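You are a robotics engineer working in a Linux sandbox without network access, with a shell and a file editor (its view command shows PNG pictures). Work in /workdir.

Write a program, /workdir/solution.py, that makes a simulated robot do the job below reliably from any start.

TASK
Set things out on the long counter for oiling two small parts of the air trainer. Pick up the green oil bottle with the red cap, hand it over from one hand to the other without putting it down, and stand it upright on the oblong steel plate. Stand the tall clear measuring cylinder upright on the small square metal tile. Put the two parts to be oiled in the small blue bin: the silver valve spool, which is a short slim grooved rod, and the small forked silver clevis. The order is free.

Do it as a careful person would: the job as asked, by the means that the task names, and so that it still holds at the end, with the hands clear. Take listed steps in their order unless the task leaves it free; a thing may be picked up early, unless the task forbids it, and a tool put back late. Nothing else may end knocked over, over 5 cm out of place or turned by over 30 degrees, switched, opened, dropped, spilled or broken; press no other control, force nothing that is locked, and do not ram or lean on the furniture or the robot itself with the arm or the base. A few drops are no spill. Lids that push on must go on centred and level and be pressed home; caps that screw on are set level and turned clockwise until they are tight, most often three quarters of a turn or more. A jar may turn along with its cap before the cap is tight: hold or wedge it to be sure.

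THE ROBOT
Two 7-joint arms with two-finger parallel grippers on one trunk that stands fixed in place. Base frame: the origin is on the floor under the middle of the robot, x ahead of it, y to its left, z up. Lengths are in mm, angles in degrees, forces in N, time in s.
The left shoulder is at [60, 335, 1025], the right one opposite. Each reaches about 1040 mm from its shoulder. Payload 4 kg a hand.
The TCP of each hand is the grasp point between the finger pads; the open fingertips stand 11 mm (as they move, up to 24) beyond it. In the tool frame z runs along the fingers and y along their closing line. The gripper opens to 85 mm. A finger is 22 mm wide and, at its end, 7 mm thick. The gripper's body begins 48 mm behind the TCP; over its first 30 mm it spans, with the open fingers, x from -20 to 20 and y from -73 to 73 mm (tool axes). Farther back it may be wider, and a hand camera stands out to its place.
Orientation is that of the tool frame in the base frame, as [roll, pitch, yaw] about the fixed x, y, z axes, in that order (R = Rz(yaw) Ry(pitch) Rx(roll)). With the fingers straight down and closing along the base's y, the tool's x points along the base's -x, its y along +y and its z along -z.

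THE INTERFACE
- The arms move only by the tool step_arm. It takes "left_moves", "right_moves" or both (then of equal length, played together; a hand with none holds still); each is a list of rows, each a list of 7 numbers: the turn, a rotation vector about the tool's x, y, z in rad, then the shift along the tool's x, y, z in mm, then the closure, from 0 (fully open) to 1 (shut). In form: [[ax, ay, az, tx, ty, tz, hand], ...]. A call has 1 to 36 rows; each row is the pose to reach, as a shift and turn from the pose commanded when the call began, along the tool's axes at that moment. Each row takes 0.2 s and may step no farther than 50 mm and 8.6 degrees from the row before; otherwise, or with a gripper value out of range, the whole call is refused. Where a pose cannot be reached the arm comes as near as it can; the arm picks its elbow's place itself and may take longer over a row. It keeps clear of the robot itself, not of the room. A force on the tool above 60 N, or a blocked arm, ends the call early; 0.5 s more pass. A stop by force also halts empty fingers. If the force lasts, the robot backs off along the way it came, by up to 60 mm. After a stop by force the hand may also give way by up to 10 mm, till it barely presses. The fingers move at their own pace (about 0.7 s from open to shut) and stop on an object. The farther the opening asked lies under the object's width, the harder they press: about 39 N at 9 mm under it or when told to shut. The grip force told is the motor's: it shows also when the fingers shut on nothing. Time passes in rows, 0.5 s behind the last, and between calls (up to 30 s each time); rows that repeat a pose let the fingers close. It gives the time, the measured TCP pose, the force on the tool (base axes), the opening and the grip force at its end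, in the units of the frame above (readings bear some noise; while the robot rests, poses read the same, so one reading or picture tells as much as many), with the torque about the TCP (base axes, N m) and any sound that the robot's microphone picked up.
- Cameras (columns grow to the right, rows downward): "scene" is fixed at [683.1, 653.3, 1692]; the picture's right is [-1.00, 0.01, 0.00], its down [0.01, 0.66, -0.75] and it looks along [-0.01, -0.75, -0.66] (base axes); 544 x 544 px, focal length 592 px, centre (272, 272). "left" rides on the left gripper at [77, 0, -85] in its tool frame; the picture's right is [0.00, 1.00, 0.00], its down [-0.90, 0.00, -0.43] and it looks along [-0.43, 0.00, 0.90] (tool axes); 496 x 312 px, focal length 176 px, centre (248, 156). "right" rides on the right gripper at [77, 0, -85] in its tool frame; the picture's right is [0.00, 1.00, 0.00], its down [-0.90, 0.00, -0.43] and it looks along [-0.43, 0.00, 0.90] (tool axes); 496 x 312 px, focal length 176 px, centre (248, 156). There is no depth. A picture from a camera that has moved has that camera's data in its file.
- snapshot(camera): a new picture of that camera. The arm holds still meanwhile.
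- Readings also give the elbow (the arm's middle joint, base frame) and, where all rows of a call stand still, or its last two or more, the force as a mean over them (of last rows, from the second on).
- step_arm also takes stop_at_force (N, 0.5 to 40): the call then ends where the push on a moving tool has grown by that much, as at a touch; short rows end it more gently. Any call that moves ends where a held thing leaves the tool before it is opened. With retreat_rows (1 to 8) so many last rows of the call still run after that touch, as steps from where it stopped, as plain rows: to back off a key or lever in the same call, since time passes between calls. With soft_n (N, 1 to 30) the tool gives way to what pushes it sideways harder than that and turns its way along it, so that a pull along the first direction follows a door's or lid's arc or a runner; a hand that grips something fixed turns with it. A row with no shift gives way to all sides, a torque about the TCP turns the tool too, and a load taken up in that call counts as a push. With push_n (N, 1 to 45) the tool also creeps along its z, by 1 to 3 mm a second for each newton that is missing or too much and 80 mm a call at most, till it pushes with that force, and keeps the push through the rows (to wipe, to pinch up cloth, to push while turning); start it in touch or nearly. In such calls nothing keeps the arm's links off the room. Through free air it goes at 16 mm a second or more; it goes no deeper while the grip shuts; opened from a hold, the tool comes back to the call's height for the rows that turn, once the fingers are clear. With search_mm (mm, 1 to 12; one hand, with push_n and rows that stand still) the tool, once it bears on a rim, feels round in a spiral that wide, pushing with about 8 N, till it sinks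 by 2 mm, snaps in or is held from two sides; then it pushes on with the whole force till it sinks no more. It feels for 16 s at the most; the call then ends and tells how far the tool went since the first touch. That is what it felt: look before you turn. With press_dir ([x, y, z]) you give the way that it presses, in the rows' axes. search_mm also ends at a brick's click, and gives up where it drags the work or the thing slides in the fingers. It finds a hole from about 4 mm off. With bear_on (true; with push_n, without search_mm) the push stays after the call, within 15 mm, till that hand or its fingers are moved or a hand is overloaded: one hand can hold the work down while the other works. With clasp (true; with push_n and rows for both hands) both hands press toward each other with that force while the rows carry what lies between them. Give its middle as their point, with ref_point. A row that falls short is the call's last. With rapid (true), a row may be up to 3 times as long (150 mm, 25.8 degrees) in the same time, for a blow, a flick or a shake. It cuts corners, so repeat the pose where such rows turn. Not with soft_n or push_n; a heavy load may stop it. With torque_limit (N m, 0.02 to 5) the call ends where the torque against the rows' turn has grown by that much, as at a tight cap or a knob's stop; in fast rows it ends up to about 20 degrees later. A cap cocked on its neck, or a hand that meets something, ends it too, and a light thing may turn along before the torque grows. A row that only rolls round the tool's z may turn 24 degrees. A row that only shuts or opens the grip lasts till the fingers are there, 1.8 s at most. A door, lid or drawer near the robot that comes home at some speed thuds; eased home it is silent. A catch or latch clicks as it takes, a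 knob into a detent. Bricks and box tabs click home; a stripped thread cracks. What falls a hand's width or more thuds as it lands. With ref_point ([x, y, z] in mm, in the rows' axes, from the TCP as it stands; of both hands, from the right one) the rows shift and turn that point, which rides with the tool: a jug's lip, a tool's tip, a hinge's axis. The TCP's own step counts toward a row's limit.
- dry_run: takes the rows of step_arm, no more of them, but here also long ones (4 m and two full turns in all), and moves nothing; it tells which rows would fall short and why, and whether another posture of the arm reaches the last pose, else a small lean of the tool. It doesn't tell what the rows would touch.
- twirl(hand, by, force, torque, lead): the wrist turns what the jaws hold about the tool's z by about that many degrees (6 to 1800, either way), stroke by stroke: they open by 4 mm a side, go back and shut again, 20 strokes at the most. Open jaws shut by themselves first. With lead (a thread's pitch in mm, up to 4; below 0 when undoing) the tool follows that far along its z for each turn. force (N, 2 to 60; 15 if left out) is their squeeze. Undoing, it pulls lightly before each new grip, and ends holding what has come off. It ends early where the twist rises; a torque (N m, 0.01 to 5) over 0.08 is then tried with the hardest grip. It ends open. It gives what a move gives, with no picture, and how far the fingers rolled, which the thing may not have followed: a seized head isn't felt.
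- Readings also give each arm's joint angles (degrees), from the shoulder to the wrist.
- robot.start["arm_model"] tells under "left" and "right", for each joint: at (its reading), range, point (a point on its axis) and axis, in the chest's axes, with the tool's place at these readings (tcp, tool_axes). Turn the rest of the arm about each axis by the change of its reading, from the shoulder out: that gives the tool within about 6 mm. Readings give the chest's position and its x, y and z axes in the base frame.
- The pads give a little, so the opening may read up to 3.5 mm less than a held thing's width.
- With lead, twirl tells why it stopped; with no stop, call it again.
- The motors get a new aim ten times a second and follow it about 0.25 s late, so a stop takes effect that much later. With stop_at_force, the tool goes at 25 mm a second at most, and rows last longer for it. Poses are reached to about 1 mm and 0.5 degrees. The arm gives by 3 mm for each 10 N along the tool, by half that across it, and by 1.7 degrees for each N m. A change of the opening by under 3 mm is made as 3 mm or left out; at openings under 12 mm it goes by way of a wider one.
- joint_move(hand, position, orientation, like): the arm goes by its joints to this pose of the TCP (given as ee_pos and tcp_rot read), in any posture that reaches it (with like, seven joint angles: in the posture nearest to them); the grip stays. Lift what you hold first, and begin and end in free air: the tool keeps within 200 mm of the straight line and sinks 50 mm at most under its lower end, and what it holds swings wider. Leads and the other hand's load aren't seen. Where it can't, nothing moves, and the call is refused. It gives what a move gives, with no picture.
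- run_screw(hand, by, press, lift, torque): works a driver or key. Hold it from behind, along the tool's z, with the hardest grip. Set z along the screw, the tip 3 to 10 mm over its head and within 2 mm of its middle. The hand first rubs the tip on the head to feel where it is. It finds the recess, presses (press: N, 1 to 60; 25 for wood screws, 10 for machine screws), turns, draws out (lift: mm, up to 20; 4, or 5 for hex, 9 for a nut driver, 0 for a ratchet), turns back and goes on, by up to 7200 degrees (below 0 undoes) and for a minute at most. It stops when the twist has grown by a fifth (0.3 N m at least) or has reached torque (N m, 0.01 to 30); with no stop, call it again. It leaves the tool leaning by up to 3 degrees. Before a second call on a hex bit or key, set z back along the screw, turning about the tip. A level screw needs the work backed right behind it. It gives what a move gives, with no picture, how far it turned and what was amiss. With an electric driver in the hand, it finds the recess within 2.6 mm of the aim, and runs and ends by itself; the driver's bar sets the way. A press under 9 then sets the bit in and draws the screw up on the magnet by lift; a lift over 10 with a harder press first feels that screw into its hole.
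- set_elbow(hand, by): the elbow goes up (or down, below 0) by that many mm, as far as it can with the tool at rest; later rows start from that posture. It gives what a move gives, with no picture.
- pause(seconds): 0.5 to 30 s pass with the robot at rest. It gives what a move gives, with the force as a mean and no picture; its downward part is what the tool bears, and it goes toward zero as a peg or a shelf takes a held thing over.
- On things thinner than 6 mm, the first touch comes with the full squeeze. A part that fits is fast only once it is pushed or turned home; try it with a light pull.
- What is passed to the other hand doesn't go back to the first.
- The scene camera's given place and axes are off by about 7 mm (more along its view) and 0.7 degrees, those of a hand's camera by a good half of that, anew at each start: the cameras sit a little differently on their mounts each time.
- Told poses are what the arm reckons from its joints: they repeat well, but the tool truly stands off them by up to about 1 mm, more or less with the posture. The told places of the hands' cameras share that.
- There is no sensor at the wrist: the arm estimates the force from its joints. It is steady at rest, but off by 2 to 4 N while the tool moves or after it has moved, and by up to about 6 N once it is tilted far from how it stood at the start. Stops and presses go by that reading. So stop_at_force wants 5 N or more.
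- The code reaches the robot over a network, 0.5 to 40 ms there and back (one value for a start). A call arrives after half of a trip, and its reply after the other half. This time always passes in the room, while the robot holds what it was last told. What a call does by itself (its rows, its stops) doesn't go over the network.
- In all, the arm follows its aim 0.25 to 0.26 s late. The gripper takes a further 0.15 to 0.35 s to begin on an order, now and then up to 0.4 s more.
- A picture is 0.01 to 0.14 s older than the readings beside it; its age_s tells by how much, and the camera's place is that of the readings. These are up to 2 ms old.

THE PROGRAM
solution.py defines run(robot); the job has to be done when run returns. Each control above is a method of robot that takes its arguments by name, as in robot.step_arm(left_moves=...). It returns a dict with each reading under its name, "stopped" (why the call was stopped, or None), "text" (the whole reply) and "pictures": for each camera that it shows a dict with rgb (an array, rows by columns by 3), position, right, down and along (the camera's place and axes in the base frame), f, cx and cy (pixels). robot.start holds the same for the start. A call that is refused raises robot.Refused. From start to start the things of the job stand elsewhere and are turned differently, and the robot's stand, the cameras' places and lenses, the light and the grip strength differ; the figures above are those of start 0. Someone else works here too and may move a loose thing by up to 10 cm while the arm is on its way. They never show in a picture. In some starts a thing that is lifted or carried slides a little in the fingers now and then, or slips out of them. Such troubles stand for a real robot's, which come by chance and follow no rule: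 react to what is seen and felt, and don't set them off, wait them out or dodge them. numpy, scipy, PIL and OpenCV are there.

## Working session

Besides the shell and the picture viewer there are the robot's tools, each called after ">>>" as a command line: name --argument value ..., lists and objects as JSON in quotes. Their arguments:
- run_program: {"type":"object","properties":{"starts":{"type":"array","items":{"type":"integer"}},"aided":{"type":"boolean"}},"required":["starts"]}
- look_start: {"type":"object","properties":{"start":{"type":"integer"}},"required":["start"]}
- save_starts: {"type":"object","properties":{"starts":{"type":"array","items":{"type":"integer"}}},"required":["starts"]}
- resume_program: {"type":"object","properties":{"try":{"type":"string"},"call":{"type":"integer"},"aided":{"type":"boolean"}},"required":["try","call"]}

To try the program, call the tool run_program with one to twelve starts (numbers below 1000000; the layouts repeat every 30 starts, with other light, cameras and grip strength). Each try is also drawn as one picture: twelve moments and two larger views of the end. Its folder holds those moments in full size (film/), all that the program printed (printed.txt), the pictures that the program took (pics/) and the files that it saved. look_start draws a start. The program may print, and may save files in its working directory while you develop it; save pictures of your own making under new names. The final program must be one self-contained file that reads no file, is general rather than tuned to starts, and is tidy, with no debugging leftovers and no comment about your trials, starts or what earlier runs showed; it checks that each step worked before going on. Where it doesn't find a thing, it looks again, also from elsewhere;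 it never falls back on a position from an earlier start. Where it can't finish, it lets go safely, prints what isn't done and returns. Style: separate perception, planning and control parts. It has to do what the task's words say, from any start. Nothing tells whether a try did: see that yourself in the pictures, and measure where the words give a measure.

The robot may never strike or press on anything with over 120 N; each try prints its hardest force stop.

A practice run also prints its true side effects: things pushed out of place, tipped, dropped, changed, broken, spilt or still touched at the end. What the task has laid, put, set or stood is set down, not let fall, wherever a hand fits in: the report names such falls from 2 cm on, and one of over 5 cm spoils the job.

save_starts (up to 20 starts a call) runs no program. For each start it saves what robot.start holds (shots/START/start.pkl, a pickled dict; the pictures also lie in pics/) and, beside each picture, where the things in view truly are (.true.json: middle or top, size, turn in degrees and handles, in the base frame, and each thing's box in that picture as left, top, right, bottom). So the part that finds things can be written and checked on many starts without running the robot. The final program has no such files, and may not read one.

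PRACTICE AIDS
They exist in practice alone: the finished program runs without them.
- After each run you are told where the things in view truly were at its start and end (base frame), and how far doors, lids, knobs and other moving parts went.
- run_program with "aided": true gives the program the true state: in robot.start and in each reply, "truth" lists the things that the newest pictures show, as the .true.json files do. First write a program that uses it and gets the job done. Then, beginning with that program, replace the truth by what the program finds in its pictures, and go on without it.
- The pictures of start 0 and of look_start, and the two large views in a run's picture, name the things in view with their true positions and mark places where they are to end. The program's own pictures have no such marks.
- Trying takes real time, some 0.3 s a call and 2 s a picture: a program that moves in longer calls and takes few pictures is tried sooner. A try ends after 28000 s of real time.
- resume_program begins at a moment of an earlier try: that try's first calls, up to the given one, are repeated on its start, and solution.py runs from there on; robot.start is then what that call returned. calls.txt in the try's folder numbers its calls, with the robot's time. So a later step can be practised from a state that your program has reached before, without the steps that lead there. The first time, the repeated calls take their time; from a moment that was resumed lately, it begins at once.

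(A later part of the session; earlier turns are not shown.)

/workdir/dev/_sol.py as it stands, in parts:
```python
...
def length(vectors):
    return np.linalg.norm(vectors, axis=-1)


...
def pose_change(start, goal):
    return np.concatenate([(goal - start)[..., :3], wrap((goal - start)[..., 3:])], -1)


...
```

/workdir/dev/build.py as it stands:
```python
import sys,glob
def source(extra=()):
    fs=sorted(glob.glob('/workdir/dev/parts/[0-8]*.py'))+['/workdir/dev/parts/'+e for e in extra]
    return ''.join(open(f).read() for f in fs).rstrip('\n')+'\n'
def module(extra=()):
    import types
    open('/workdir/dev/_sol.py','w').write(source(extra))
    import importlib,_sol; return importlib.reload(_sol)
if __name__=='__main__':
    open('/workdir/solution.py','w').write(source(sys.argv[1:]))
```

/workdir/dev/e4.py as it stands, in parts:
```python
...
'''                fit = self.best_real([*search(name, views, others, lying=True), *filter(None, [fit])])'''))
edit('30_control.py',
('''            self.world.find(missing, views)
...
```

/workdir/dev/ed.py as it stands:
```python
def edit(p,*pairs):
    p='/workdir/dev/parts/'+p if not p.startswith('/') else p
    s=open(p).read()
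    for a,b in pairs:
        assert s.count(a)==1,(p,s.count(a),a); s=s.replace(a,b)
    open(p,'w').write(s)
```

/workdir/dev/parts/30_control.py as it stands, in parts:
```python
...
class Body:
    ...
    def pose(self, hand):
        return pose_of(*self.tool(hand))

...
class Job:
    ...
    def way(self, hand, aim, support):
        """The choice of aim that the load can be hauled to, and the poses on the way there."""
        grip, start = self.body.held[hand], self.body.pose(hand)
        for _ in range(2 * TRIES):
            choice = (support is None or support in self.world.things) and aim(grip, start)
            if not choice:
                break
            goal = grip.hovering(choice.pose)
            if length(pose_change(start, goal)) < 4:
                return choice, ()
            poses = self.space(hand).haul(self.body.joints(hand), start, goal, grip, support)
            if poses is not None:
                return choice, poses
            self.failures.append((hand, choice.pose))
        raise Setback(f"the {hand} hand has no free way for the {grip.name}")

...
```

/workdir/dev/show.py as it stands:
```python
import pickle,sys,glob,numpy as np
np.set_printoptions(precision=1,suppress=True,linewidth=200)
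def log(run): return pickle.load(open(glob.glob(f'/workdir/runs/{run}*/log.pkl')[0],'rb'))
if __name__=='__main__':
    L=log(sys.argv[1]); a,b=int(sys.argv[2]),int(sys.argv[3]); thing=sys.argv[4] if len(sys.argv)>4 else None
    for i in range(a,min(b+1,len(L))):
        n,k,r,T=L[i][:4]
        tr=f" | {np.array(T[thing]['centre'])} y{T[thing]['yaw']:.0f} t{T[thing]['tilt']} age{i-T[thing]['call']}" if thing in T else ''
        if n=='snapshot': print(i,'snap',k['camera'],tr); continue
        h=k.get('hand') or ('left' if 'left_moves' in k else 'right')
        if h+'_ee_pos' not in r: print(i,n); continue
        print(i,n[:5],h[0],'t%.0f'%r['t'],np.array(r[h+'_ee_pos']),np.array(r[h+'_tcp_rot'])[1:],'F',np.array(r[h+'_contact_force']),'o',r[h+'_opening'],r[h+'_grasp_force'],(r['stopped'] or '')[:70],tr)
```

```bash
cd /workdir/dev; sed -n 1,440p parts/20_planning.py
```

```text
# --------------------------------------------------------------------------
# Planning: the arms
# --------------------------------------------------------------------------

PAD_HALF_WIDTH = 11.0
ARM_WEIGHTS = (18.2, 20.4, 11.1)  # the arm's weight as shared out to its elbow, wrist and TCP
WRIST_BALLS = np.array(
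    [(0, y, -68, 20) for y in (-12, 12)]
    + [(0, y, -90, 22) for y in (-20, 20)]
    + [(-40, y, z, 15) for y in (-8, 8) for z in (-95, -110)]
    + [(84, 0, -99, 21), (55, 0, -115, 10)]
    + [(62, y, -154, 24) for y in (-30, 0, 30)]
    + [(0, 0, z, 41) for z in (-135, -170, -205, -240)]
    + [(0, 0, -275, 54), (0, 0, -310, 64)], float)


def fingertip(opening):
    """How far the fingertips stand beyond the TCP; they swing out as they shut."""
    return np.sqrt(57.0 ** 2 - (opening / 2 - 5) ** 2) - 32


def pad_balls(opening):
    tip = fingertip(opening)
    return np.array([(x, side * (opening / 2 + 3.5), tip - back, 3.5) for side in (-1, 1)
                     for x in (-7.5, 0, 7.5) for back in (3.5, 13, 24, 34)])


def hand_balls(opening):
    """Balls (x, y, z, radius) round the hand behind its pads, in the tool frame."""
    half, out = opening / 2, fingertip(opening) - fingertip(FULL_OPENING)
    links = [(10, half + 7, out - 35), (5, half + 22, out - 41), (5, 0.8 * half + 31, out - 63),
             (5, 0.5 * half + 43, 1.5 * out - 84), (10, half / 2 + 12, out / 2 - 53)]
    fingers = [(sx * x, sy * y, z, 10) for x, y, z in links for sx in (-1, 1) for sy in (-1, 1)]
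    return np.vstack([fingers, WRIST_BALLS])


def carried(balls, position, axes):
    """Balls of the tool frame at one or more poses of the tool."""
    centres = position[..., None, :] + balls[:, :3] @ np.swapaxes(axes, -1, -2)
    return np.concatenate([centres, np.broadcast_to(balls[:, 3:], centres.shape[:-1] + (1,))], -1)


class Arm:
    """Kinematics of one arm, with its elbow kept up."""

    def __init__(self, model, chest):
        self.at = np.array(model["at"])
        self.limits = np.array(model["range"])
        self.points = np.array(model["point"]) + chest
        self.axes = unit(np.array(model["axis"]))
        self.tcp = np.array(model["tcp"]) + chest
        self.tool = np.array(model["tool_axes"]).T
        tcp, self.stretched_tool, points, axes = self.forward(np.zeros(7))
        self.signs = np.sign(axes[:, 1] + axes[:, 2])
        self.shoulder = np.array([*points[0, :2], points[1, 2]])
        self.upper, self.fore, self.hand = np.diff([*points[[1, 3, 5], 2], tcp[2]])

    def forward(self, joints):
        """The tool's position and axes, and each joint's point and axis."""
        turn, shift = np.eye(3), np.zeros(joints.shape[:-1] + (3,))
        points, axes = [], []
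        for i, (point, axis) in enumerate(zip(self.points, self.axes)):
            points.append(turn @ point + shift)
            axes.append(np.broadcast_to(turn @ axis, shift.shape))
            turn = turn @ turn_about(axis, joints[..., i] - self.at[i])
            shift = points[-1] - turn @ point
        return turn @ self.tcp + shift, turn @ self.tool, np.stack(points, -2), np.stack(axes, -2)

    def inverse(self, pose, flip=False):
        """Joint angles for poses (NaN out of reach). The wrist rather bends up for a low pitch, unless flipped."""
        axes = tool_axes(pose[..., 3], pose[..., 4])
        wrist = pose[..., :3] - self.hand * axes[..., 2] - self.shoulder
        cosine = (length(wrist) ** 2 - self.upper ** 2 - self.fore ** 2) / (2 * self.upper * self.fore)
        elbow = np.arccos(np.where(abs(cosine) < 1, cosine, np.nan))
        lean = np.arctan2(length(wrist[..., :2]), wrist[..., 2]) - np.arctan2(
            self.fore * np.sin(elbow), self.upper + self.fore * np.cos(elbow))
        pan, lean, elbow = heading_of(wrist), np.degrees(lean), np.degrees(elbow)
        m = turn_about((0, 1, 0), -lean - elbow) @ turn_about(UP, -pan) @ axes @ self.stretched_tool.T
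        bias = np.clip((38 - pose[..., 4]) / 10, -0.7, 0.7) * length(m[..., :2, 2])
        s = np.where((m[..., 0, 2] < bias) != flip, -1.0, 1.0)
        twist, bend, roll = np.degrees([np.arctan2(s * m[..., 1, 2], s * m[..., 0, 2]),
                                        s * np.arccos(np.clip(m[..., 2, 2], -1, 1)),
                                        np.arctan2(s * m[..., 2, 1], -s * m[..., 2, 0])])
        return np.stack([pan, lean, 0 * pan, elbow, twist, bend, roll], -1) * self.signs

    def slack(self, joints):
        """Degrees left to each joint's end, a stretched elbow counting as one."""
        slack = np.minimum(joints - self.limits[:, 0], self.limits[:, 1] - joints)
        slack[..., 3] = np.minimum(slack[..., 3], joints[..., 3] - 12)
        return np.nan_to_num(slack, nan=-1.0)

    def follow(self, joints, poses):
        """The postures that step_arm runs through along rows of poses: it turns the joints least."""
        track = []
        joints = np.broadcast_to(joints, (len(poses), 7))
        for pose in poses.transpose(1, 0, 2):
            for _ in range(2):
                position, axes, points, hinges = self.forward(joints)
                turn = np.cross(axes, tool_axes(pose[:, 3], pose[:, 4]), axis=1).sum(-1) / 2
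                error = np.hstack([(pose[:, :3] - position) / 300, turn])
                rates = np.concatenate([np.cross(hinges, position[:, None] - points) / 300, hinges], -1)
                pull = np.linalg.solve(rates.transpose(0, 2, 1) @ rates + 1e-4 * np.eye(6), error[..., None])
                joints = joints + np.clip(np.degrees(rates @ pull)[..., 0], -20, 20)
            track.append(joints)
        return np.stack(track, 1)

    def moment(self, joints, weight):
        """The moment (N m) of the arm and its load about the shoulder."""
        position, _, points, _ = self.forward(joints)
        elbow, wrist, tcp = (length((p - self.shoulder)[..., :2]) / 1000
                             for p in (points[..., 3, :], points[..., 5, :], position))
        return ARM_WEIGHTS[0] * elbow + ARM_WEIGHTS[1] * wrist + (ARM_WEIGHTS[2] + weight) * tcp

    def balls(self, joints, opening, load=None):
        """Balls round the arm, and round the pads with their load, in the base frame."""
        position, axes, points, _ = self.forward(joints)
        links = [points[..., a, :] + share * (points[..., b, :] - points[..., a, :])
                 for a, b, count in ((0, 1, 2), (1, 3, 7), (3, 5, 6))
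                 for share in np.arange(count) / count]
        links = np.stack(links, -2)
        links = np.concatenate([links, np.full(links.shape[:-1] + (1,), 62.0)], -1)
        ends = pad_balls(opening) if load is None else np.vstack([pad_balls(opening), load.balls])
        return (np.concatenate([links, carried(hand_balls(opening), position, axes)], -2),
                carried(ends, position, axes))


# --------------------------------------------------------------------------
# Planning: free space and paths
# --------------------------------------------------------------------------

TRAVEL_MARGIN = 18.0
HAUL_MARGIN = 12.0
CLOSE_MARGIN = 7.0
OVER_RIM = 2.0  # a part skims the bin's rim, so that it can't fall far into the bin
LEAST_MARGIN = 2.5
AMPLE_MARGIN = 35.0
LEAST_SLACK = 5.0
EASY_MOMENT = 31.0
MOST_MOMENT = 34.0
PATH_TRIES = 1500
HALT_BEFORE = 120.0
CARRY_STEP = 12.0
DETOURS = (0, -40, 40, -85, 85, -145, 145, -220, 220)
SAFE_FROM_EDGE = WORK_AREA[0][0] + 120
FURNITURE = [(-10, 0, 0, 0, 0, 60, 0, 2000), (1100, -1330, 0, 500, 500, 0, 0, 2000)]  # the trunk, the counter's end
UNSEEN_THINGS = (900, 0, 0, 520, 1000, 0, 0, COUNTER + 182)

Leg = namedtuple("Leg", "position axes joints bound_for")


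def prisms_of(thing):
    """Upright prisms (x, y, yaw, half length, half width, rounding, foot, top) round a thing."""
    (x, y), (a, b) = thing.centre[:2], thing.size[:2] / 2
    if thing.name == "bottle" and thing.standing:
        return [(x, y, 0, 0, 0, r, thing.foot, thing.foot + h) for r, h in ((a, 141), (25, 149), (15, 170))]
    if thing.standing:
        return [(x, y, 0, 0, 0, a, thing.foot, thing.top)]
    if thing.name == "bin":
        wall = (a - BIN_INSIDE) / 2
        return [(*(thing.centre + (a - wall) * level(yaw))[:2], yaw, wall, a, 0, thing.foot, thing.top)
                for yaw in thing.yaw + np.arange(0, 360, 90)]
    return [(x, y, thing.yaw, a, b, 0, thing.foot, thing.top)]


def prism_gap(balls, prism):
    x, y, yaw, a, b, rounding, foot, top = prism
    c, s, _ = level(yaw)
    dx, dy = balls[..., 0] - x, balls[..., 1] - y
    u, v = abs(c * dx + s * dy) - a, abs(c * dy - s * dx) - b
    side = np.hypot(np.maximum(u, 0), np.maximum(v, 0)) + np.minimum(np.maximum(u, v), 0) - rounding
    over = np.maximum(balls[..., 2] - top, foot - balls[..., 2])
    gap = np.hypot(np.maximum(side, 0), np.maximum(over, 0)) + np.minimum(np.maximum(side, over), 0)
    return (gap - balls[..., 3]).min(-1)


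def prisms_gap(balls, prisms):
    return np.min([prism_gap(balls, prism) for prism in prisms], 0)


def ball_gap(these, those):
    a, b = these[..., :3], those[..., :3]
    squares = (a ** 2).sum(-1)[..., :, None] + (b ** 2).sum(-1)[..., None, :] - 2 * a @ np.swapaxes(b, -1, -2)
    return (np.sqrt(np.maximum(squares, 0)) - these[..., :, None, 3] - those[..., None, :, 3]).min((-1, -2))


def between(start, goal, step, turn=4.0):
    """Poses at even steps of at most so many mm and degrees, up to the goal."""
    count = max(1, int(np.ceil(max(length((goal - start)[:3]) / step, length((goal - start)[3:]) / turn))))
    return np.linspace(start, goal, count + 1)[1:]


class Space:
    """What one arm has to keep clear of: the counter, the things, the furniture, the other arm."""

    def __init__(self, arm, things, other=None, blind=False, leeway=0.0):
        self.arm = arm
        self.things = things
        self.other = other
        self.leeway = leeway
        self.prisms = {name: prisms_of(thing) for name, thing in things.items()}
        self.prisms["trainer"] = [(TRAINER_FRONT + 500, trainer_side(things) + 500, 0, 500, 500, 0, 0, 2000)]
        self.prisms["room"] = FURNITURE + [UNSEEN_THINGS] * blind

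    def outward(self, place):
        return heading_of(place[..., :3] - self.arm.shoulder)

    def gaps(self, joints, opening, load=None, touch=()):
        """The gap to each obstacle in each posture. The pads and their load may meet what touch names."""
        body, ends = self.arm.balls(joints, opening, load)
        body[..., 3] -= self.leeway
        whole = np.concatenate([body, ends], -2)
        above = (body if "counter" in touch else whole)[..., 2:, :]
        gaps = [(above[..., 2] - above[..., 3]).min(-1) - COUNTER]
        gaps += [prisms_gap(body if name in touch else whole, prisms) for name, prisms in self.prisms.items()]
        if self.other is not None:
            gaps.append(ball_gap(whole, self.other))
        return np.array(gaps)

    def ground_gap(self, places, but=()):
        """How far places lie from the nearest thing, seen from above."""
        gaps = [thing.gap_to(places) for name, thing in self.things.items() if name not in but]
        return np.min(gaps + [np.full(places.shape[:-1], 1000.0)], 0)

    def rate(self, poses, opening, load=None, touch=(), ample=AMPLE_MARGIN):
        """How roomy and easy each row of poses is, at its worst; -inf where it can't be done."""
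        joints = self.arm.inverse(poses)
        slack = self.arm.slack(joints)
        moment = self.arm.moment(np.nan_to_num(joints), WEIGHTS[load.name] if load else 0.0)
        able = (slack.min((-1, -2)) > LEAST_SLACK) & (moment.max(-1) < MOST_MOMENT)
        scores = np.full(len(poses), -np.inf)
        if able.any():
            joints = joints[able]
            gap = self.gaps(joints, opening, load, touch).min((0, -1))
            strain = 0.6 * np.maximum(22 - slack[able], 0).sum(-1) + 8 * np.maximum(moment[able] - EASY_MOMENT, 0)
            strain += 5 * abs(np.sin(np.radians(joints[..., 4])) * np.sin(np.radians(joints[..., 5])))
            room = AMPLE_MARGIN * (2 * np.sqrt(np.clip(gap / ample, 0, 1)) - 1)
            scores[able] = np.where(gap > LEAST_MARGIN, room - strain.max(-1), -np.inf)
        return scores

    def spare_room(self, joints, opening, load, margin):
        """The room to spare along tracks of postures; near a tight end less than the margin is asked."""
        gaps, track = self.gaps(joints, opening, load), self.arm.forward(joints)[0]
        asked = margin
        for end, least in ((slice(1), -np.inf), (slice(-1, None), 1.5)):
            tight = np.minimum(np.maximum(gaps[..., end], least), np.maximum(gaps[..., end].min(0), CLOSE_MARGIN))
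            asked = np.minimum(asked, tight - 1.5 + 0.15 * np.maximum(length(track - track[..., end, :]) - 80, 0))
        return (gaps - asked).min((0, -1))

    def way_points(self, start, goal):
        """Poses above, beside and nearer the shoulder than both ends of a move and its middle."""
        poses = []
        for pose in pose_of(*self.arm.forward(np.array([start, (start + goal) / 2, goal]))[:2]):
            point, heading, pitch, outward = pose[:3], pose[3], pose[4], self.outward(pose)
            for rise, back in product((0, 50, 110, 180, 250), (0, 90, 220)):
                place = point + rise * UP - back * level(outward)
                poses.append([*place, heading, pitch])
                if rise > 100:
                    poses.append([*place, outward, np.clip(pitch, 20, 55)])
            for rise, back, pan in product((30, 160), (60, 220), (-18, 18)):
                spoke = turn_about(UP, pan) @ (point - self.arm.shoulder - back * level(outward))
                poses.append([*(self.arm.shoulder + spoke + rise * UP), heading + pan, pitch])
        return np.array(poses)

    def passable(self, a, b, opening):
        """Whether the straight joint move from a to b is free."""
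        return self.spare_room(np.linspace(a, b, 4 + int(abs(b - a).max() / 1.5)), opening, None, TRAVEL_MARGIN) > 0

    def halts(self, a, b):
        """Postures that cut a joint move into pieces which keep as near a straight line as joint_move wants."""
        for count in range(1, 7):
            cuts = np.linspace(a, b, count + 1)
            tracks = self.arm.forward(np.linspace(cuts[:-1], cuts[1:], 12))[0]
            stray = length(tracks - np.linspace(tracks[0], tracks[-1], 12)).max()
            if stray < 120 and (tracks[[0, -1], :, 2].min(0) - tracks[..., 2].min(0)).max() < 30:
                break
        return list(cuts[1:])

    def legs(self, start, pose, opening, barred, wary):
        """The joint moves of a path; if wary, with a halt a little before its end."""
        path = self.path(start, pose, opening, barred)
        if not path:
            return []
        halts = [(halt, b) for a, b in zip(path, path[1:]) for halt in self.halts(a, b)]
        last = np.linspace(halts[-2][0] if len(halts) > 1 else start, path[-1], 40)
        left = length(self.arm.forward(last)[0] - pose[:3])
        if wary and left[0] > 1.5 * HALT_BEFORE:
            halts.insert(-1, (last[left > HALT_BEFORE][-1], path[-1]))
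        legs = [Leg(*self.arm.forward(halt)[:2], halt, node) for halt, node in halts]
        return [*legs[:-1], Leg(pose[:3], tool_axes(*pose[3:]), path[-1], path[-1])]

    def path(self, start, pose, opening, barred):
        """For an empty hand: postures from the start on, joined by free joint moves; none without a way."""
        goal = self.arm.inverse(pose)
        if self.arm.slack(goal).min() < 1:
            return []
        vias = self.way_points(start, goal)
        nodes = np.vstack([start, goal, self.arm.inverse(vias), self.arm.inverse(vias, flip=True)])
        keep = (self.arm.slack(nodes).min(-1) > LEAST_SLACK) & (abs(nodes[:, 4]) < 140)
        keep[keep] = self.gaps(nodes[keep], opening).min(0) > TRAVEL_MARGIN
        keep[:2] = True
        nodes = nodes[keep]
        position = self.arm.forward(nodes)[0]
        costs = 60 + length(position - position[:, None]) + 2 * abs(nodes - nodes[:, None]).max(-1)
        for joints in barred:
            costs[0, abs(nodes - joints).max(-1) < 3] = 0
        checked = set()
        for _ in range(PATH_TRIES):
            total, before = dijkstra(costs, indices=0, return_predecessors=True)
            if np.isinf(total[1]):
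                break
            route = [1]
            while route[0] != 0:
                route.insert(0, before[route[0]])
            for i, j in zip(route, route[1:]):
                if (i, j) not in checked and not self.passable(nodes[i], nodes[j], opening):
                    costs[i, j] = costs[j, i] = 0
                    break
                checked.add((i, j))
            else:
                return list(nodes[route])
        return []

    def routes(self, start, goal, grip):
        """The corners of ways that rise to a height, bend once, and come down there or at the goal."""
        first, last = self.outward(start), self.outward(goal)
        goal = goal.copy()
        goal[3] = start[3] + wrap(last - first) + wrap(goal[3] - last) - wrap(start[3] - first)
        aside = np.array([*level(heading_of(goal - start) + 90), 0, 0])
        first, last = (pose[2] - grip.hang(pose[4]) for pose in (start, goal))
        profiles = set()
        for height in COUNTER + np.array(grip.carry_heights):
            up, down = max(first, height), max(last, height)
            profiles |= {(first, up, height, height, down, last), (first, first, height, height, down, last),
                         (first, up, max(up, last), last, last, last)}
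        routes = []
        for profile, share, offset in product(sorted(profiles), (0.25, 0.5, 0.75), DETOURS):
            for turned, swerve in ((share, 0), (share, -25), (share, 25), (0, 0), (1, 0)):
                via = start + (share, share, 0, turned, turned) * (goal - start) + offset * aside + (0, 0, 0, swerve, 0)
                routes.append(np.array([start, start, via, via, goal, goal]))
                routes[-1][:, 2] = profile
        routes = np.array(routes)
        routes[..., 2] += grip.hang(routes[..., 4])
        return routes

    def haul(self, joints, start, goal, grip, support):
        """Poses along a free way for a load: low and over bare counter if it can be; None without a way."""
        routes = self.routes(start, goal, grip)
        tracks = np.concatenate([np.linspace(routes[:, i], routes[:, i + 1], count, False, axis=1)
                                 for i, count in enumerate((3, 12, 2, 12, 3))] + [routes[:, 5:]], 1)
        legs = np.diff(routes, axis=1)
        costs = (length(legs[..., :2]) + 1.5 * abs(legs[..., 2]) + 1.5 * length(legs[..., 3:])).sum(-1)
        costs += 60 * (legs[:, 1, 2] > 5)
        costs += 0.3 * np.hypot(length(legs[..., :3]), 3 * length(legs[..., 3:])).sum(-1)
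        ground = self.ground_gap(tracks[..., :3], [support]) - grip.width / 2
        costs += 12 * np.clip(np.minimum(ground[:, [0, -1]].min(-1), 20) - ground.min(-1), 0, 25)
        costs += 5 * np.maximum(min(start[0], goal[0], SAFE_FROM_EDGE) - tracks[..., 0].min(-1), 0)
        space = self
        if support == "bin":
            box = self.things["bin"]
            height = tracks[..., 2] - grip.hang(tracks[..., 4]) - box.top - OVER_RIM
            costs += 130 * np.clip(height * (box.gap_to(tracks[..., :3]) < 20) - 0.3, 0, 3).max(-1)
            sunk = replace(box, centre=box.centre - (HAUL_MARGIN - OVER_RIM + 1) * UP)
            space = Space(self.arm, {**self.things, "bin": sunk}, self.other)
        for batch in np.array_split(np.argsort(costs), 40):
            postures = self.arm.follow(joints, tracks[batch])
            room = space.spare_room(postures, grip.width, grip, HAUL_MARGIN)
            missed = length(self.arm.forward(postures)[0] - tracks[batch, :, :3]).max(-1)
            able = (room > 0) & (missed < 12) & (self.arm.slack(postures)[:, 3:].min((-1, -2)) > 1)
            able &= self.arm.moment(postures, WEIGHTS[grip.name])[:, 3:].max(-1) < MOST_MOMENT + 0.5
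            if able.any():
                route = routes[batch[np.where(able, costs[batch] - 3 * np.minimum(room, 12), np.inf).argmin()]]
                legs = [between(a, b, CARRY_STEP) for a, b in zip(route, route[1:]) if length(b - a) > 0.1]
                return np.vstack([legs[0], *(np.vstack([a[-1], b]) for a, b in zip(legs, legs[1:]))])
        return None

    def stage(self, poses, grip):
        """How many poses to go before the next look: few where the load might sweep a thing along."""
        if grip.name in PARTS:
            skimming = prisms_gap(grip.ends_at(poses[:16]), sum(self.prisms.values(), [])) < OVER_RIM + 3
            return max(np.append(skimming, True).argmax(), 1)
        near = self.ground_gap(poses[:8, :3]) < grip.width / 2 + 3
        moving = length((poses[:8] - poses[0])[:, :2]) > 1
        return min(8, 3 + np.append(near & moving, True).argmax()) if (near & moving).any() else 8


# --------------------------------------------------------------------------
# Planning: grips and the order of the work
# --------------------------------------------------------------------------

APPROACH = 85.0
OVER_BIN = 75.0
MEETINGS_TRIED = 10
PART_GRIPS = (  # the fingers' play, shifts, gaps and leeway: roomy grips first, then those for tight places
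    (24, (0,), (2,), 0),
    (8, (0, -5, 5), (2,), 0),
    (6, (0, -4, 4, -8, 8, -11, 11), (2, 6), 8),
)
HIGH_GRIPS = {"bottle": 88.0, "cylinder": 95.0}
LOW_GRIP = 35.0
GRIP_SPACING = HIGH_GRIPS["bottle"] - LOW_GRIP
HIGHEST_HOLD = {"bottle": 130.0, "cylinder": 152.0}
LIFTING_REACH = 910.0
LONGEST_DRAW = 95.0
DROP_COSTS = {0: 0, 6: 9, 11: 17, 16: 32, 24: 70}
PLATE_LEEWAY = 20.0
PARKED = {"left": np.array([360.0, 380, 1230, -15, 55]), "right": np.array([350.0, -500, 1230, 10, 55])}


@dataclass
class Grip:
    """How a hand holds a thing: the thing's middle, long axis and upward direction in the tool frame."""

    name: str
    width: float
    centre: np.ndarray
    axis: np.ndarray
    up: np.ndarray
    merit: float = 0.0
    play: float = 35.0

    @property
    def opening(self):
        """The opening with which the fingers come and go."""
        return min(FULL_OPENING, self.width + self.play)

    @property
    def lift(self):
        return 14.0 if self.name in PARTS else 28.0

    @property
    def carry_heights(self):
        """Heights over the counter for the load's underside; a part at least just clears the bin's rim."""
        return (SIZES["bin"][2] + OVER_RIM, 89.0, 130.0, 200.0) if self.name in PARTS else (50.0, 75.0, 115.0, 200.0)

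    @property
    def upright_pitch(self):
        return np.degrees(np.arctan2(-self.up[2], self.up[0]))

    @property
    def height(self):
```

```bash
cd /workdir/dev; sed -n 441,870p parts/20_planning.py
```

```text
        """How far over a vessel's foot the pads hold it."""
        return SIZES[self.name][2] / 2 - self.centre @ self.axis

    @property
    def precarious(self):
        return self.height > HIGHEST_HOLD.get(self.name, np.inf)

    @property
    def endwise(self):
        return abs(self.axis[1]) > 0.7

    @cached_property
    def balls(self):
        """Balls round the held thing, in the tool frame."""
        if self.name not in PROFILES:
            long, _, thick = SIZES[self.name]
            spots = np.linspace(thick - long, long - thick, 5) / 2
            frame = np.array([self.axis, np.cross(self.axis, self.up), self.up])
            corners = grid(*[(-1, 1)] * 3).reshape(-1, 3) * (np.array(SIZES[self.name]) / 2 - 1) @ frame
            return np.array([(*(self.centre + s * self.axis), thick / 2) for s in spots]
                            + [(*(self.centre + corner), 1) for corner in corners if self.name == "clevis"])
        half = SIZES[self.name][2] / 2
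        radius = SIZES[self.name][0] / 2
        across = np.array([(0, 1, 0), np.cross(self.axis, (0, 1, 0))])
        rim = (radius - 6) * level(np.arange(0, 360, 45))[:, :2] @ across + (6 - half) * self.axis
        core = [(*(self.centre + (h - half) * self.axis), radius_at(self.name, h))
                for h in np.linspace(radius, 2 * half - 12, 7)]
        return np.array(core + [(*(self.centre + point), 6) for point in rim])

    def ends_at(self, poses):
        """Balls round the pads and the held thing at poses of the hand."""
        balls = np.vstack([pad_balls(self.width), self.balls])
        return carried(balls, poses[..., :3], tool_axes(poses[..., 3], poses[..., 4]))

    def hang(self, pitch):
        """How far the load or the fingertips reach below the TCP."""
        ends = self.ends_at(np.multiply.outer(pitch, (0, 0, 0, 0, 1)))
        return (ends[..., 3] - ends[..., 2]).max(-1)

    def hovering(self, pose):
        """The pose over a given one at which a carry ends."""
        return raised(pose, max(COUNTER + self.carry_heights[0] + self.hang(pose[4]) - pose[2], 0))

    def poses(self, centre, headings, pitch):
        """Poses of the hand that have the thing's middle at the given place."""
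        headings, pitch = np.broadcast_arrays(np.array(headings, float), pitch)
        position = centre - tool_axes(headings, pitch) @ self.centre
        return np.concatenate([position, np.stack([headings, pitch], -1)], -1)

    def thing_at(self, position, axes):
        """The held thing, with the tool at that pose."""
        return Thing(self.name, position + axes @ self.centre, axes @ self.axis)

    def holding(self, centre, position, axes):
        """This grip with the thing's middle at a place, but midway between the pads, and the tool at that pose."""
        return replace(self, centre=(centre - position) @ axes * (1, 0, 1))


def vessel_grip(name, height, pitch):
    """A grip round an upright vessel, at a height over its foot."""
    axes = tool_axes(0.0, pitch)
    centre = (SIZES[name][2] / 2 - height) * UP + (1 if name == "bottle" else 4, 0, 0)
    return Grip(name, 2 * radius_at(name, height), centre @ axes, UP @ axes, UP @ axes, 0.3 * (pitch - 30))


def part_grip(name, endwise, pitch, play, ahead, tip_gap):
    """A grip on a lying part, by its ends or across, with the fingertips just over the surface.

    The part's middle lies so far ahead of the middle of the pads.
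    """
    width, middle = SIZES[name][0 if endwise else 1], SIZES[name][2] / 2
    tip, p = fingertip(width), np.radians(pitch)
    corner = tip * np.array([np.cos(p), 0, -np.sin(p)]) - PAD_HALF_WIDTH * np.array([np.sin(p), 0, np.cos(p)])
    rise = middle - tip_gap
    behind = rise / np.tan(p)
    before = min(rise * np.tan(p), 2 * PAD_HALF_WIDTH / np.sin(p) - behind)
    axes = tool_axes(0.0, pitch)
    centre = corner + ((before - behind) / 2 + ahead * (1 if endwise else 2), 0, rise)
    axis = np.array([0.0, 1, 0]) if endwise else axes[0]
    merit = 4 - 0.25 * abs(85 - pitch) - 10 * endwise - abs(ahead) - 2 * tip_gap
    return Grip(name, width, centre @ axes, axis, UP @ axes, merit, play)


def backed_off(poses, distance):
    back = -distance * tool_axes(poses[..., 3], poses[..., 4])[..., 2]
    return poses + np.concatenate([back, 0 * back[..., :2]], -1)


def raised(poses, height):
    return poses + np.array([0, 0, height, 0, 0])


@dataclass
class Choice:
    """A rated way to take or leave a thing. A take names how it is left, and a place if that isn't the goal."""

    score: float = -np.inf
    hand: str = None
    grip: Grip = None
    pose: np.ndarray = None
    leave: "Choice" = None
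    aside: Thing = None

    def __bool__(self):
        return bool(np.isfinite(self.score))

    def adapted_to(self, grip):
        """The pose that has the thing at the same place, after it has slid in the hand."""
        thing = self.grip.thing_at(self.pose[:3], tool_axes(*self.pose[3:]))
        return replace(self, grip=grip, pose=grip.poses(thing.centre, *self.pose[3:]))


def best(choices):
    return max(choices, key=lambda choice: choice.score, default=Choice())


def jointly(*scores):
    """The score of steps that all have to work: mostly that of the worst."""
    return min(scores) + 0.1 * (np.mean(scores) - min(scores)) if np.isfinite(min(scores)) else -np.inf


def in_place(name, things, slack=1.0):
    """Whether a thing is seen to rest well on or in its goal."""
    thing, goal = things.get(name), things.get(GOALS[name])
    if thing is None or goal is None:
        return False
    offset = abs((thing.centre - goal.centre) @ turn_about(UP, goal.yaw))[:2]
    if name in PARTS:
        return offset.max() < BIN_INSIDE and thing.centre[2] < goal.top
    allowed = 10 * slack + np.array([PLATE_LEEWAY * (name == "bottle"), 0])
    return thing.standing and support_of(thing, things) == goal.name and (offset < allowed).all()


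@dataclass
class Planner:
    """Chooses hands, grips and poses. Once the bottle is handed over, only its keeper takes it."""

    arms: dict
    things: dict
    giver: str = None
    keeper: str = None
    failures: tuple = ()
    leeway: float = 0.0

    def having(self, *things):
        return replace(self, things={**self.things, **{thing.name: thing for thing in things}})

    def space(self, hand, without=None, other=None):
        things = {name: thing for name, thing in self.things.items() if name != without}
        return Space(self.arms[hand], things, other, leeway=self.leeway)

    def hands_for(self, name):
        return (self.keeper,) if name == "bottle" and self.keeper else HANDS

    def shunned(self, hand, poses):
        """A penalty for poses like those that have failed before."""
        return sum(25.0 * (length(pose_change(pose, poses)) < 20) for failed, pose in self.failures if failed == hand)

    def draw(self, hand, thing):
        """The change of pose that draws a far bottle along the counter to where the arm can lift it."""
        spoke = (self.arms[hand].shoulder - thing.centre) * (1, 1, 0)
        needed = thing is self.things.get("bottle") and support_of(thing, self.things) == "counter"
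        return np.append(needed * max(length(spoke) - LIFTING_REACH, 0) * unit(spoke), (0, 0))

    def choose(self, hand, grip, thing, poses, merits=0.0, other=None):
        """The best of some poses at a thing, for coming or going empty and for rising or sinking with it."""
        space, touch = self.space(hand, thing.name, other), ("counter", support_of(thing, self.things))
        empty = np.stack([backed_off(poses, share * APPROACH) for share in (0, 0.3, 0.65, 1)], 1)
        draw = self.draw(hand, thing)
        if length(draw) > LONGEST_DRAW:
            return Choice()
        loaded = np.stack([poses, raised(poses, grip.lift * (other is None))], 1) + draw
        scores = self.space(hand, thing.name).rate(loaded, grip.width, None if grip.name in PARTS else grip, touch)
        able = np.isfinite(scores)
        if able.any():
            scores[able] = np.minimum(scores[able], space.rate(empty[able], grip.opening, touch=touch))
        scores += grip.merit + merits - 0.25 * length(draw) - self.shunned(hand, poses)
        return Choice(scores.max(), hand, grip, poses[scores.argmax()])

    # Ways to take and to leave things

    def stand(self, hand, grip, thing, heading=None, other=None):
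        """The best pose at which a grip meets an upright vessel, near a heading if one is given."""
        headings = self.space(hand).outward(thing.centre) + np.arange(-90, 91, 7.5)
        merits = 0.0 if heading is None else -0.12 * abs(wrap(headings - heading))
        return self.choose(hand, grip, thing, grip.poses(thing.centre, headings, grip.upright_pitch), merits, other)

    def on_goal(self, name, along=0.0):
        goal = self.things[GOALS[name]]
        return upright(name, goal.centre + along * goal.axis, goal.top)

    def onto_goal(self, hand, grip, heading=None):
        """The best pose for standing a vessel on its goal; on the plate a little nearer if that is far."""
        choices = [self.stand(hand, grip, self.on_goal(grip.name), heading)]
        if grip.name == "bottle" and choices[0].score < 5:
            plate = self.things["plate"]
            nearer = np.sign((self.arms[hand].shoulder - plate.centre) @ plate.axis)
            for along in (PLATE_LEEWAY / 2, PLATE_LEEWAY):
                choice = self.stand(hand, grip, self.on_goal("bottle", nearer * along), heading)
                choices.append(replace(choice, score=choice.score - 0.3 * along))
        return best(choices)

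    def bin_poses(self, hand, grip):
        """Poses at which a part can be let go in the bin, and their scores: the lower the better."""
        box, space = self.things["bin"], self.space(hand, grip.name)
        pitches = (90, 75, 60) if grip.endwise else (grip.upright_pitch,)
        options = []
        for turn, pitch, aside, ahead in product(range(0, 360, 45), pitches, range(-24, 25, 8), (0, 14)):
            along, across = level(box.yaw + turn + np.array([0, 90]))
            if not (grip.endwise and ahead):
                shift = aside * along if grip.endwise else aside * across + ahead * along
                options.append(grip.poses(box.centre + shift, box.yaw + turn, pitch))
        options = np.array(options)
        options[:, 2] = box.seat + grip.hang(options[:, 4])
        poses, scores = [], []
        for drop, cost in DROP_COSTS.items():
            if np.max(scores, initial=-np.inf) < AMPLE_MARGIN - cost:
                rows = np.stack([raised(options, height) for height in (drop, 25, 45, OVER_BIN)], 1)
                poses.append(rows[:, 0])
                scores.append(space.rate(rows, grip.width + 6, grip, ("counter",), 8.0) - cost)
        poses = np.vstack(poses)
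        return poses, np.concatenate(scores) - self.shunned(hand, poses)

    @cached_property
    def room_for_spool(self):
        """If the spool is still to be laid, the best ways to do it: their scores and the balls of the room needed."""
        take = "spool" in self.things and not in_place("spool", self.things) and self.part_transfer("spool")
        if not take:
            return None
        poses, scores = self.bin_poses(take.hand, take.grip)
        top = np.argsort(-scores)[:30]
        return scores[top] - scores.max(), take.grip.ends_at(poses[top])

    def into_bin(self, hand, grip, heading=None):
        """The best pose at which to let a part go in the bin, leaving room for the other."""
        box = self.things["bin"]
        poses, scores = self.bin_poses(hand, grip)
        laid = carried(grip.balls, poses[:, :3], tool_axes(poses[:, 3], poses[:, 4]))
        if grip.name == "spool" and not in_place("clevis", self.things):
            scores += 0.7 * np.minimum(length((laid.mean(1)[:, :3] - box.centre)[:, :2]), 16)
        if grip.name == "clevis" and self.room_for_spool:
            losses, needed = self.room_for_spool
            laid[..., 2] -= (poses[:, 2] - grip.hang(poses[:, 4]) - box.seat)[:, None]
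            scores += (losses - 3 * np.clip(8 - ball_gap(laid[:, None], needed), 0, 11)).max(-1)
        if heading is not None:
            outward = self.space(hand).outward(box.centre)
            scores -= 0.08 * abs(wrap(poses[:, 3] - outward) - wrap(heading - outward))
        return Choice(scores.max(), hand, grip, poses[scores.argmax()])

    def put_aside(self, hand, grip, pose):
        """The nearest pose at which a load can be left on bare counter."""
        space = self.space(hand)
        radius = (SIZES[grip.name][0] + 1) / 2
        choice = Choice()
        for distance, direction in [(0, 0), *product((30, 60, 100, 160), range(0, 360, 45))]:
            place = pose[:3] + tool_axes(pose[3], pose[4]) @ grip.centre + distance * level(direction)
            place[2] = COUNTER + SIZES[grip.name][2] / 2
            bare = space.ground_gap(place) > radius + min(distance / 2, 15)
            if bare and place[0] > min(pose[0] - 10, SAFE_FROM_EDGE) and choice.score < 25 - 0.5 * distance:
                headings = np.append(pose[3], space.outward(place) + np.arange(-60, 61, 20))
                merits = -0.5 * distance - 0.3 * np.minimum(abs(wrap(headings - pose[3])), 60)
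                poses = grip.poses(place, headings, grip.upright_pitch)
                choice = best([choice, self.choose(hand, grip, Thing(grip.name, place, UP), poses, merits)])
        return choice

    # Whole transfers

    def part_transfer(self, name):
        return next(filter(None, (self.part_transfer_with(name, *kind) for kind in PART_GRIPS)), Choice())

    def part_transfer_with(self, name, play, shifts, tip_gaps, leeway):
        part, plans = self.things[name], []
        for endwise, hand in product((False, True), HANDS):
            takes = []
            for pitch, ahead, tip_gap in product((90, 80, 70, 60, 50, 42), shifts, tip_gaps):
                grip = part_grip(name, endwise, pitch, play, ahead, tip_gap)
                poses = grip.poses(part.centre, part.yaw + 90 * endwise + np.array([0, 180]), pitch)
                takes.append(replace(self, leeway=leeway).choose(hand, grip, part, poses))
            for take in sorted(filter(None, takes), key=lambda choice: -choice.score)[:2]:
                if take.score > best(plans).score - 3:
                    leave = self.into_bin(hand, take.grip, take.pose[3])
                    plans.append(replace(take, score=jointly(take.score, 10 + leave.score), leave=leave))
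        return best(plans)

    def vessel_transfer(self, name, aside=None):
        """One hand moves a standing vessel onto its goal, or to a place aside."""
        plans = []
        for hand, pitch in product(self.hands_for(name), (10, 18, 25, 32)):
            grip = vessel_grip(name, HIGH_GRIPS[name], pitch)
            take = self.stand(hand, grip, self.things[name])
            if take:
                leave = self.stand(hand, grip, aside) if aside else self.onto_goal(hand, grip)
                plans.append(replace(take, score=jointly(take.score, leave.score), leave=leave, aside=aside))
        return best(plans)

    def bottle_transfer(self):
        """One hand takes the bottle high or low; the other takes it over there where it is free."""
        high = [vessel_grip("bottle", HIGH_GRIPS["bottle"], pitch) for pitch in (8, 15, 22)]
        low = [vessel_grip("bottle", LOW_GRIP, pitch) for pitch in (10, 14, 18)]
        plans = []
        for giver, (first, second) in product(HANDS, ((high, low), (low, high))):
            take = best(self.stand(giver, grip, self.things["bottle"]) for grip in first)
            if take:
                leave = best(self.onto_goal(OTHER[giver], grip) for grip in second)
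                score = jointly(take.score, leave.score) + 30 * (giver == self.giver)
                plans.append(replace(take, score=score, leave=leave))
        return best(plans)

    def righting(self, name):
        """One hand takes a lying vessel from above, to stand it up nearby."""
        vessel, plans = self.things[name], []
        for hand, height, pitch in product(self.hands_for(name), (80, 60, 100), (4, 12, 20)):
            grip = vessel_grip(name, height, pitch)
            poses = grip.poses(vessel.centre, [vessel.yaw], pitch + 90)
            take = self.choose(hand, grip, vessel, poses, -0.2 * abs(height - 80))
            plans.append(replace(take, aside=vessel))
        return best(plans)

    def transfer(self, name):
        if name in PARTS:
            return self.part_transfer(name)
        if not self.things[name].standing:
            return self.righting(name)
        return self.bottle_transfer() if name == "bottle" and not self.keeper else self.vessel_transfer(name)

    def detour(self, side, start, goal):
        """A penalty for a way of the bottle that is roundabout or high."""
        space = self.space(side.hand, "bottle")
        poses = space.haul(space.arm.inverse(start), start, goal, side.grip, "plate")
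        if poses is None:
            return 100.0
        return 0.08 * max(length(np.diff(poses[:, :3], axis=0)).sum() - length((goal - start)[:3]) - 25, 0)

    def meeting(self, take, start):
        """The pose in which the giver offers the bottle: low, over bare counter and on its way."""
        giver, receiver = take, take.leave
        places = grid(np.arange(520.0, 821, 60), np.arange(-420, 241, 60), (0, 60, 140)).reshape(-1, 3)
        costs = 0.25 * places[:, 2] + 0.03 * sum(length((places - side.pose[:3])[:, :2]) for side in (giver, receiver))
        costs += 0.6 * np.clip(60 - self.space(giver.hand, "bottle").ground_gap(places), 0, 40)
        places[:, 2] += COUNTER + giver.grip.carry_heights[0] + SIZES["bottle"][2] / 2
        sides = []
        for side in (giver, receiver):
            headings = (-1 if side.hand == "left" else 1) * np.array([20, 35, 50, 65, 80])
            poses = side.grip.poses(places[:, None], headings + np.zeros((len(places), 1)), side.grip.upright_pitch)
            rows = np.stack([poses, backed_off(poses, APPROACH)], -2).reshape(-1, 2, 5)
            space = self.space(side.hand, "bottle")
            scores = np.minimum(space.rate(rows, FULL_OPENING), space.rate(rows[:, :1], side.grip.width, side.grip))
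            sides.append((poses, scores.reshape(poses.shape[:2]) - self.shunned(side.hand, poses)))
        (gives, give_scores), (takes, take_scores) = sides
        scores = np.minimum(give_scores[:, :, None], take_scores[:, None, :]) - costs[:, None, None]
        scores -= 0.4 * np.maximum(110 - abs(gives[:, :, None, 3] - takes[:, None, :, 3]), 0)
        plans = {}
        for index in np.argsort(-scores, axis=None)[:200]:
            place, i, j = np.unravel_index(index, scores.shape)
            score, give, get = scores[place, i, j], gives[place, i], takes[place, j]
            if len(plans) == MEETINGS_TRIED or score <= best(plans.values()).score:
                break
            pair = [np.vstack(self.arms[hand].balls(self.arms[hand].inverse(pose), FULL_OPENING))
                    for hand, pose in ((giver.hand, give), (receiver.hand, get))]
            if place not in plans and ball_gap(*pair) > 4:
                score -= self.detour(giver, start, give) + self.detour(receiver, get, receiver.grip.hovering(receiver.pose))
                plans[place] = Choice(score, giver.hand, giver.grip, give)
        return best(plans.values())

    def take_over(self, hand, held, bottle, other):
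        """The best way to take the bottle above or below the grip in which the other hand holds it."""
        below = min(LOW_GRIP, held.height - GRIP_SPACING + 3)
        above = max(HIGH_GRIPS["bottle"], held.height + GRIP_SPACING - 3)
        plans = []
        for height, pitch in product((below, above), (4, 10, 14, 18, 22)):
            grip = vessel_grip("bottle", height, pitch)
            take = 18 < height < HIGHEST_HOLD["bottle"] - 6 and self.stand(hand, grip, bottle, other=other)
            if take:
                plans.append(replace(take, score=jointly(take.score + 12, self.onto_goal(hand, grip).score)))
        return best(plans)

    # The order

    def best_order(self, names):
        """The open transfers as choices, in the order whose worst step is best."""
        known = {}

        def steps(order):
            for i, name in enumerate(order):
                moved = tuple(sorted(set(order[:i]) & set(PROFILES)))
                if (name, moved) not in known:
                    known[name, moved] = self.having(*map(self.on_goal, moved)).transfer(name)
                yield name, known[name, moved]

        def rating(order):
            scores = np.maximum([choice.score for _, choice in steps(order)], -1000)
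            rolls_about = set(PARTS) <= set(order) and order.index("spool") < order.index("clevis")
            return scores.mean() + min(scores.min(), 20) - 3 * rolls_about

        return dict(steps(max(permutations(names), key=rating)))

    def making_way(self, name):
        """A vessel's move to a free place after which a transfer that can't be done now can be done."""
        plans = []
        places = grid(np.arange(530.0, 831, 75), np.arange(-490, 211, 70), [COUNTER]).reshape(-1, 3)
        for vessel in (self.things[other] for other in PROFILES if other in self.things):
            out_of_reach = upright(vessel.name, (5000, 0), COUNTER)
            if not vessel.standing or not (vessel.name == name or self.having(out_of_reach).transfer(name)):
                continue
            free = places[self.space("left", vessel.name).ground_gap(places) > 65]
            for place in free[np.argsort(length(free - vessel.centre))]:
                after = self.having(upright(vessel.name, place, COUNTER))
                score = after.transfer(name).score
                if score > best(plans).score and GOALS[vessel.name] in self.things:
                    move = self.vessel_transfer(vessel.name, after.things[vessel.name])
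                    plans.append(replace(move, score=min(move.score, score, after.transfer(vessel.name).score)))
                if best(plans).score > 12:
                    break
        return best(plans)

    def next_take(self, names):
        """What to take next, and how."""
        steps = self.best_order(names)
        for name, choice in steps.items():
            if not choice and not self.transfer(name):
                move = self.making_way(name)
                if move:
                    return move
        return next(filter(None, map(self.transfer, steps)), Choice())
```

```bash
cd /workdir/dev; python3 show.py 017_start35 52 92 bottle | cut -c1-210; cat /tmp/bash_jobs.1000/1b1fe6d4df94/stdout
```

```text
52 step_ l t110 [ 480.2 -210.1  989. ] [-68.2 -36.9] F [ 3.  -0.8  1.2] o 85.3 0.0   | [ 481. -211.  985.] y128 t0 age0
53 step_ l t112 [ 480.  -210.3  989.1] [-68.2 -37.4] F [ 3.2 -1.1  1.4] o 73.1 0.0   | [ 481. -211.  985.] y128 t0 age0
54 step_ l t113 [ 480.  -210.2  989.2] [-68.2 -37.3] F [ 3.2 -0.4  1.4] o 67.7 22.1   | [ 481. -211.  985.] y128 t0 age0
55 step_ l t115 [ 479.5 -210.7 1016.2] [-68.2 -37.4] F [ 3.6 -2.4 -3.9] o 67.7 21.7   | [ 481. -212. 1012.] y128 t0 age0
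56 snap scene  | [ 481. -212. 1012.] y128 t0 age0
57 snap left  | [ 481. -212. 1012.] y128 t0 age0
58 snap right  | [ 481. -212. 1012.] y128 t0 age0
59 step_ l t119 [ 504.1 -191.  1042. ] [-68.2 -54.8] F [ 5.  -5.   5.8] o 66.6 20.6   | [ 504. -191.  985.] y106 t0 age0
60 snap scene  | [ 504. -191.  985.] y106 t0 age0
61 snap left  | [ 504. -191.  985.] y106 t0 age0
62 snap right  | [ 504. -191.  985.] y106 t0 age0
63 snap scene  | [ 504. -191.  985.] y106 t0 age0
64 snap left  | [ 504. -191.  985.] y106 t0 age0
65 snap right  | [ 504. -191.  985.] y106 t0 age0
66 snap scene  | [ 504. -191.  985.] y106 t0 age0
67 snap left  | [ 504. -191.  985.] y106 t0 age0
68 snap right  | [ 504. -191.  985.] y106 t0 age0
69 snap scene  | [ 504. -191.  985.] y106 t0 age0
70 snap left  | [ 504. -191.  985.] y106 t0 age0
71 snap right  | [ 504. -191.  985.] y106 t0 age0
72 step_ l t126 [ 505.7 -191.7 1089.7] [-67.9 -54.4] F [ 3.8 -4.2 -4.1] o 66.6 20.6   | [ 505. -192. 1033.] y106 t1 age0
73 snap scene  | [ 505. -192. 1033.] y106 t1 age0
74 snap left  | [ 505. -192. 1033.] y106 t1 age0
75 snap right  | [ 505. -192. 1033.] y106 t1 age0
76 step_ l t129 [ 504.3 -191.6 1065.5] [-68.2 -54.5] F [ 3.1 -3.5  1.5] o 66.3 0.1 stopped in row 9 (left hand): the force on the tool changed by as much  | [ 503. -192.  985.] y104 t0 age0
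77 snap scene  | [ 503. -192.  985.] y104 t0 age0
78 snap left  | [ 503. -192.  985.] y104 t0 age0
79 snap right  | [ 503. -192.  985.] y104 t0 age0
80 step_ l t131 [ 503.7 -190.7 1064.8] [-67.6 -54.3] F [ 3.3 -3.9  1.2] o 85.3 0.1   | [ 503. -192.  985.] y104 t0 age0
81 step_ l t134 [ 458.3 -127.7 1097. ] [-68.5 -54.6] F [ 4.3 -3.1  2.6] o 85.3 0.0   | [ 503. -192.  985.] y104 t0 age0
82 snap scene  | [ 503. -192.  985.] y104 t0 age0
83 snap left  | [ 503. -192.  985.] y104 t0 age0
84 snap right  | [ 503. -192.  985.] y104 t0 age0
85 snap scene  | [ 503. -192.  985.] y104 t0 age0
86 snap left  | [ 503. -192.  985.] y104 t0 age0
87 snap right  | [ 503. -192.  985.] y104 t0 age0
88 joint l t142 [ 438.2 -145.4 1019.7] [-68.1 -34.6] F [ 4.  -3.   1.2] o 85.3 0.0   | [ 503. -192.  985.] y104 t0 age0
89 snap scene  | [ 503. -192.  985.] y104 t0 age0
90 snap left  | [ 503. -192.  985.] y104 t0 age0
91 snap right  | [ 503. -192.  985.] y104 t0 age0
92 step_ l t145 [ 475.4 -173.2 1001.4] [-68.1 -34.6] F [ 3.2 -3.1  2. ] o 85.3 0.1   | [ 503. -192.  985.] y104 t0 age0
```

```bash
cd /workdir/dev; cat > e5.py <<'E'
from ed import edit
edit('30_control.py',
('''            if length(pose_change(start, goal)) < 4:
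                return choice, ()
''','''            on_the_way_down = np.array([*goal[:2], np.clip(start[2], choice.pose[2], goal[2]), *goal[3:]])
            if length(pose_change(start, on_the_way_down)) < 4:
                return choice, ()
'''))
E
python3 e5.py; sleep 420; cat /tmp/bash_jobs.1000/1b1fe6d4df94/stdout /tmp/bash_jobs.1000/1b1fe6d4df94/stderr
```

```text
007_start0 42s max 1.7 {} | 009_start1 34s max 2.0 {} | 008_start2 31s max 4.1 {} | 008_start3 38s max 1.2 {} | 008_start4 39s max 2.4 {} | 008_start5 40s max 1.4 {} | 012_start6 40s max 2.7 {} | 009_start7 34s max 1.5 {} | 008_start8 35s max 2.6 {} | 009_start9 27s max 1.7 {} | 009_start10 35s max 1.4 {} | 009_start11 29s max 2.3 {} | 009_start12 42s max 1.7 {} | 009_start13 35s max 2.0 {} | 016_start14 37s max 1.6 {} | 017_start15 36s max 3.8 {} | 012_start16 36s max 1.9 {} | 016_start17 38s max 2.5 {} | 012_start18 26s max 1.3 {} | 017_start19 34s max 2.7 {} | 016_start30 26s max 2.4 {} | 016_start31 21s max 2.5 {} | 016_start32 19s max 2.7 {} | 016_start33 23s max 1.9 {} | 017_start34 24s max 3.1 {} | 017_start35 32s max 2.6 {} | 017_start36 32s max 2.9 {} | 017_start37 34s max 2.5 {} | 018_start38 33s max 2.1 {} | 018_start39 30s max 1.6 {} | 018_start40 34s max 1.8 {} | 018_start41 30s max 2.3 {} | 018_start42 39s max 2.6 {} | 018_start43 28s max 3.5 {} | 018_start44 30s max 3.4 {} | 018_start45 33s max 1.5 {} | 018_start46 29s max 2.4 {} | 018_start47 29s max 1.6 {} | 018_start48 37s max 1.6 {} | 018_start49 37s max 1.4 {}

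real	10m58.778s
user	21m32.421s
sys	0m6.208s
```

```bash
cd /workdir/dev; python3 build.py 90_truth.py; rm -rf ../runs/00[2-6]_*
```

```text
(no output)
```

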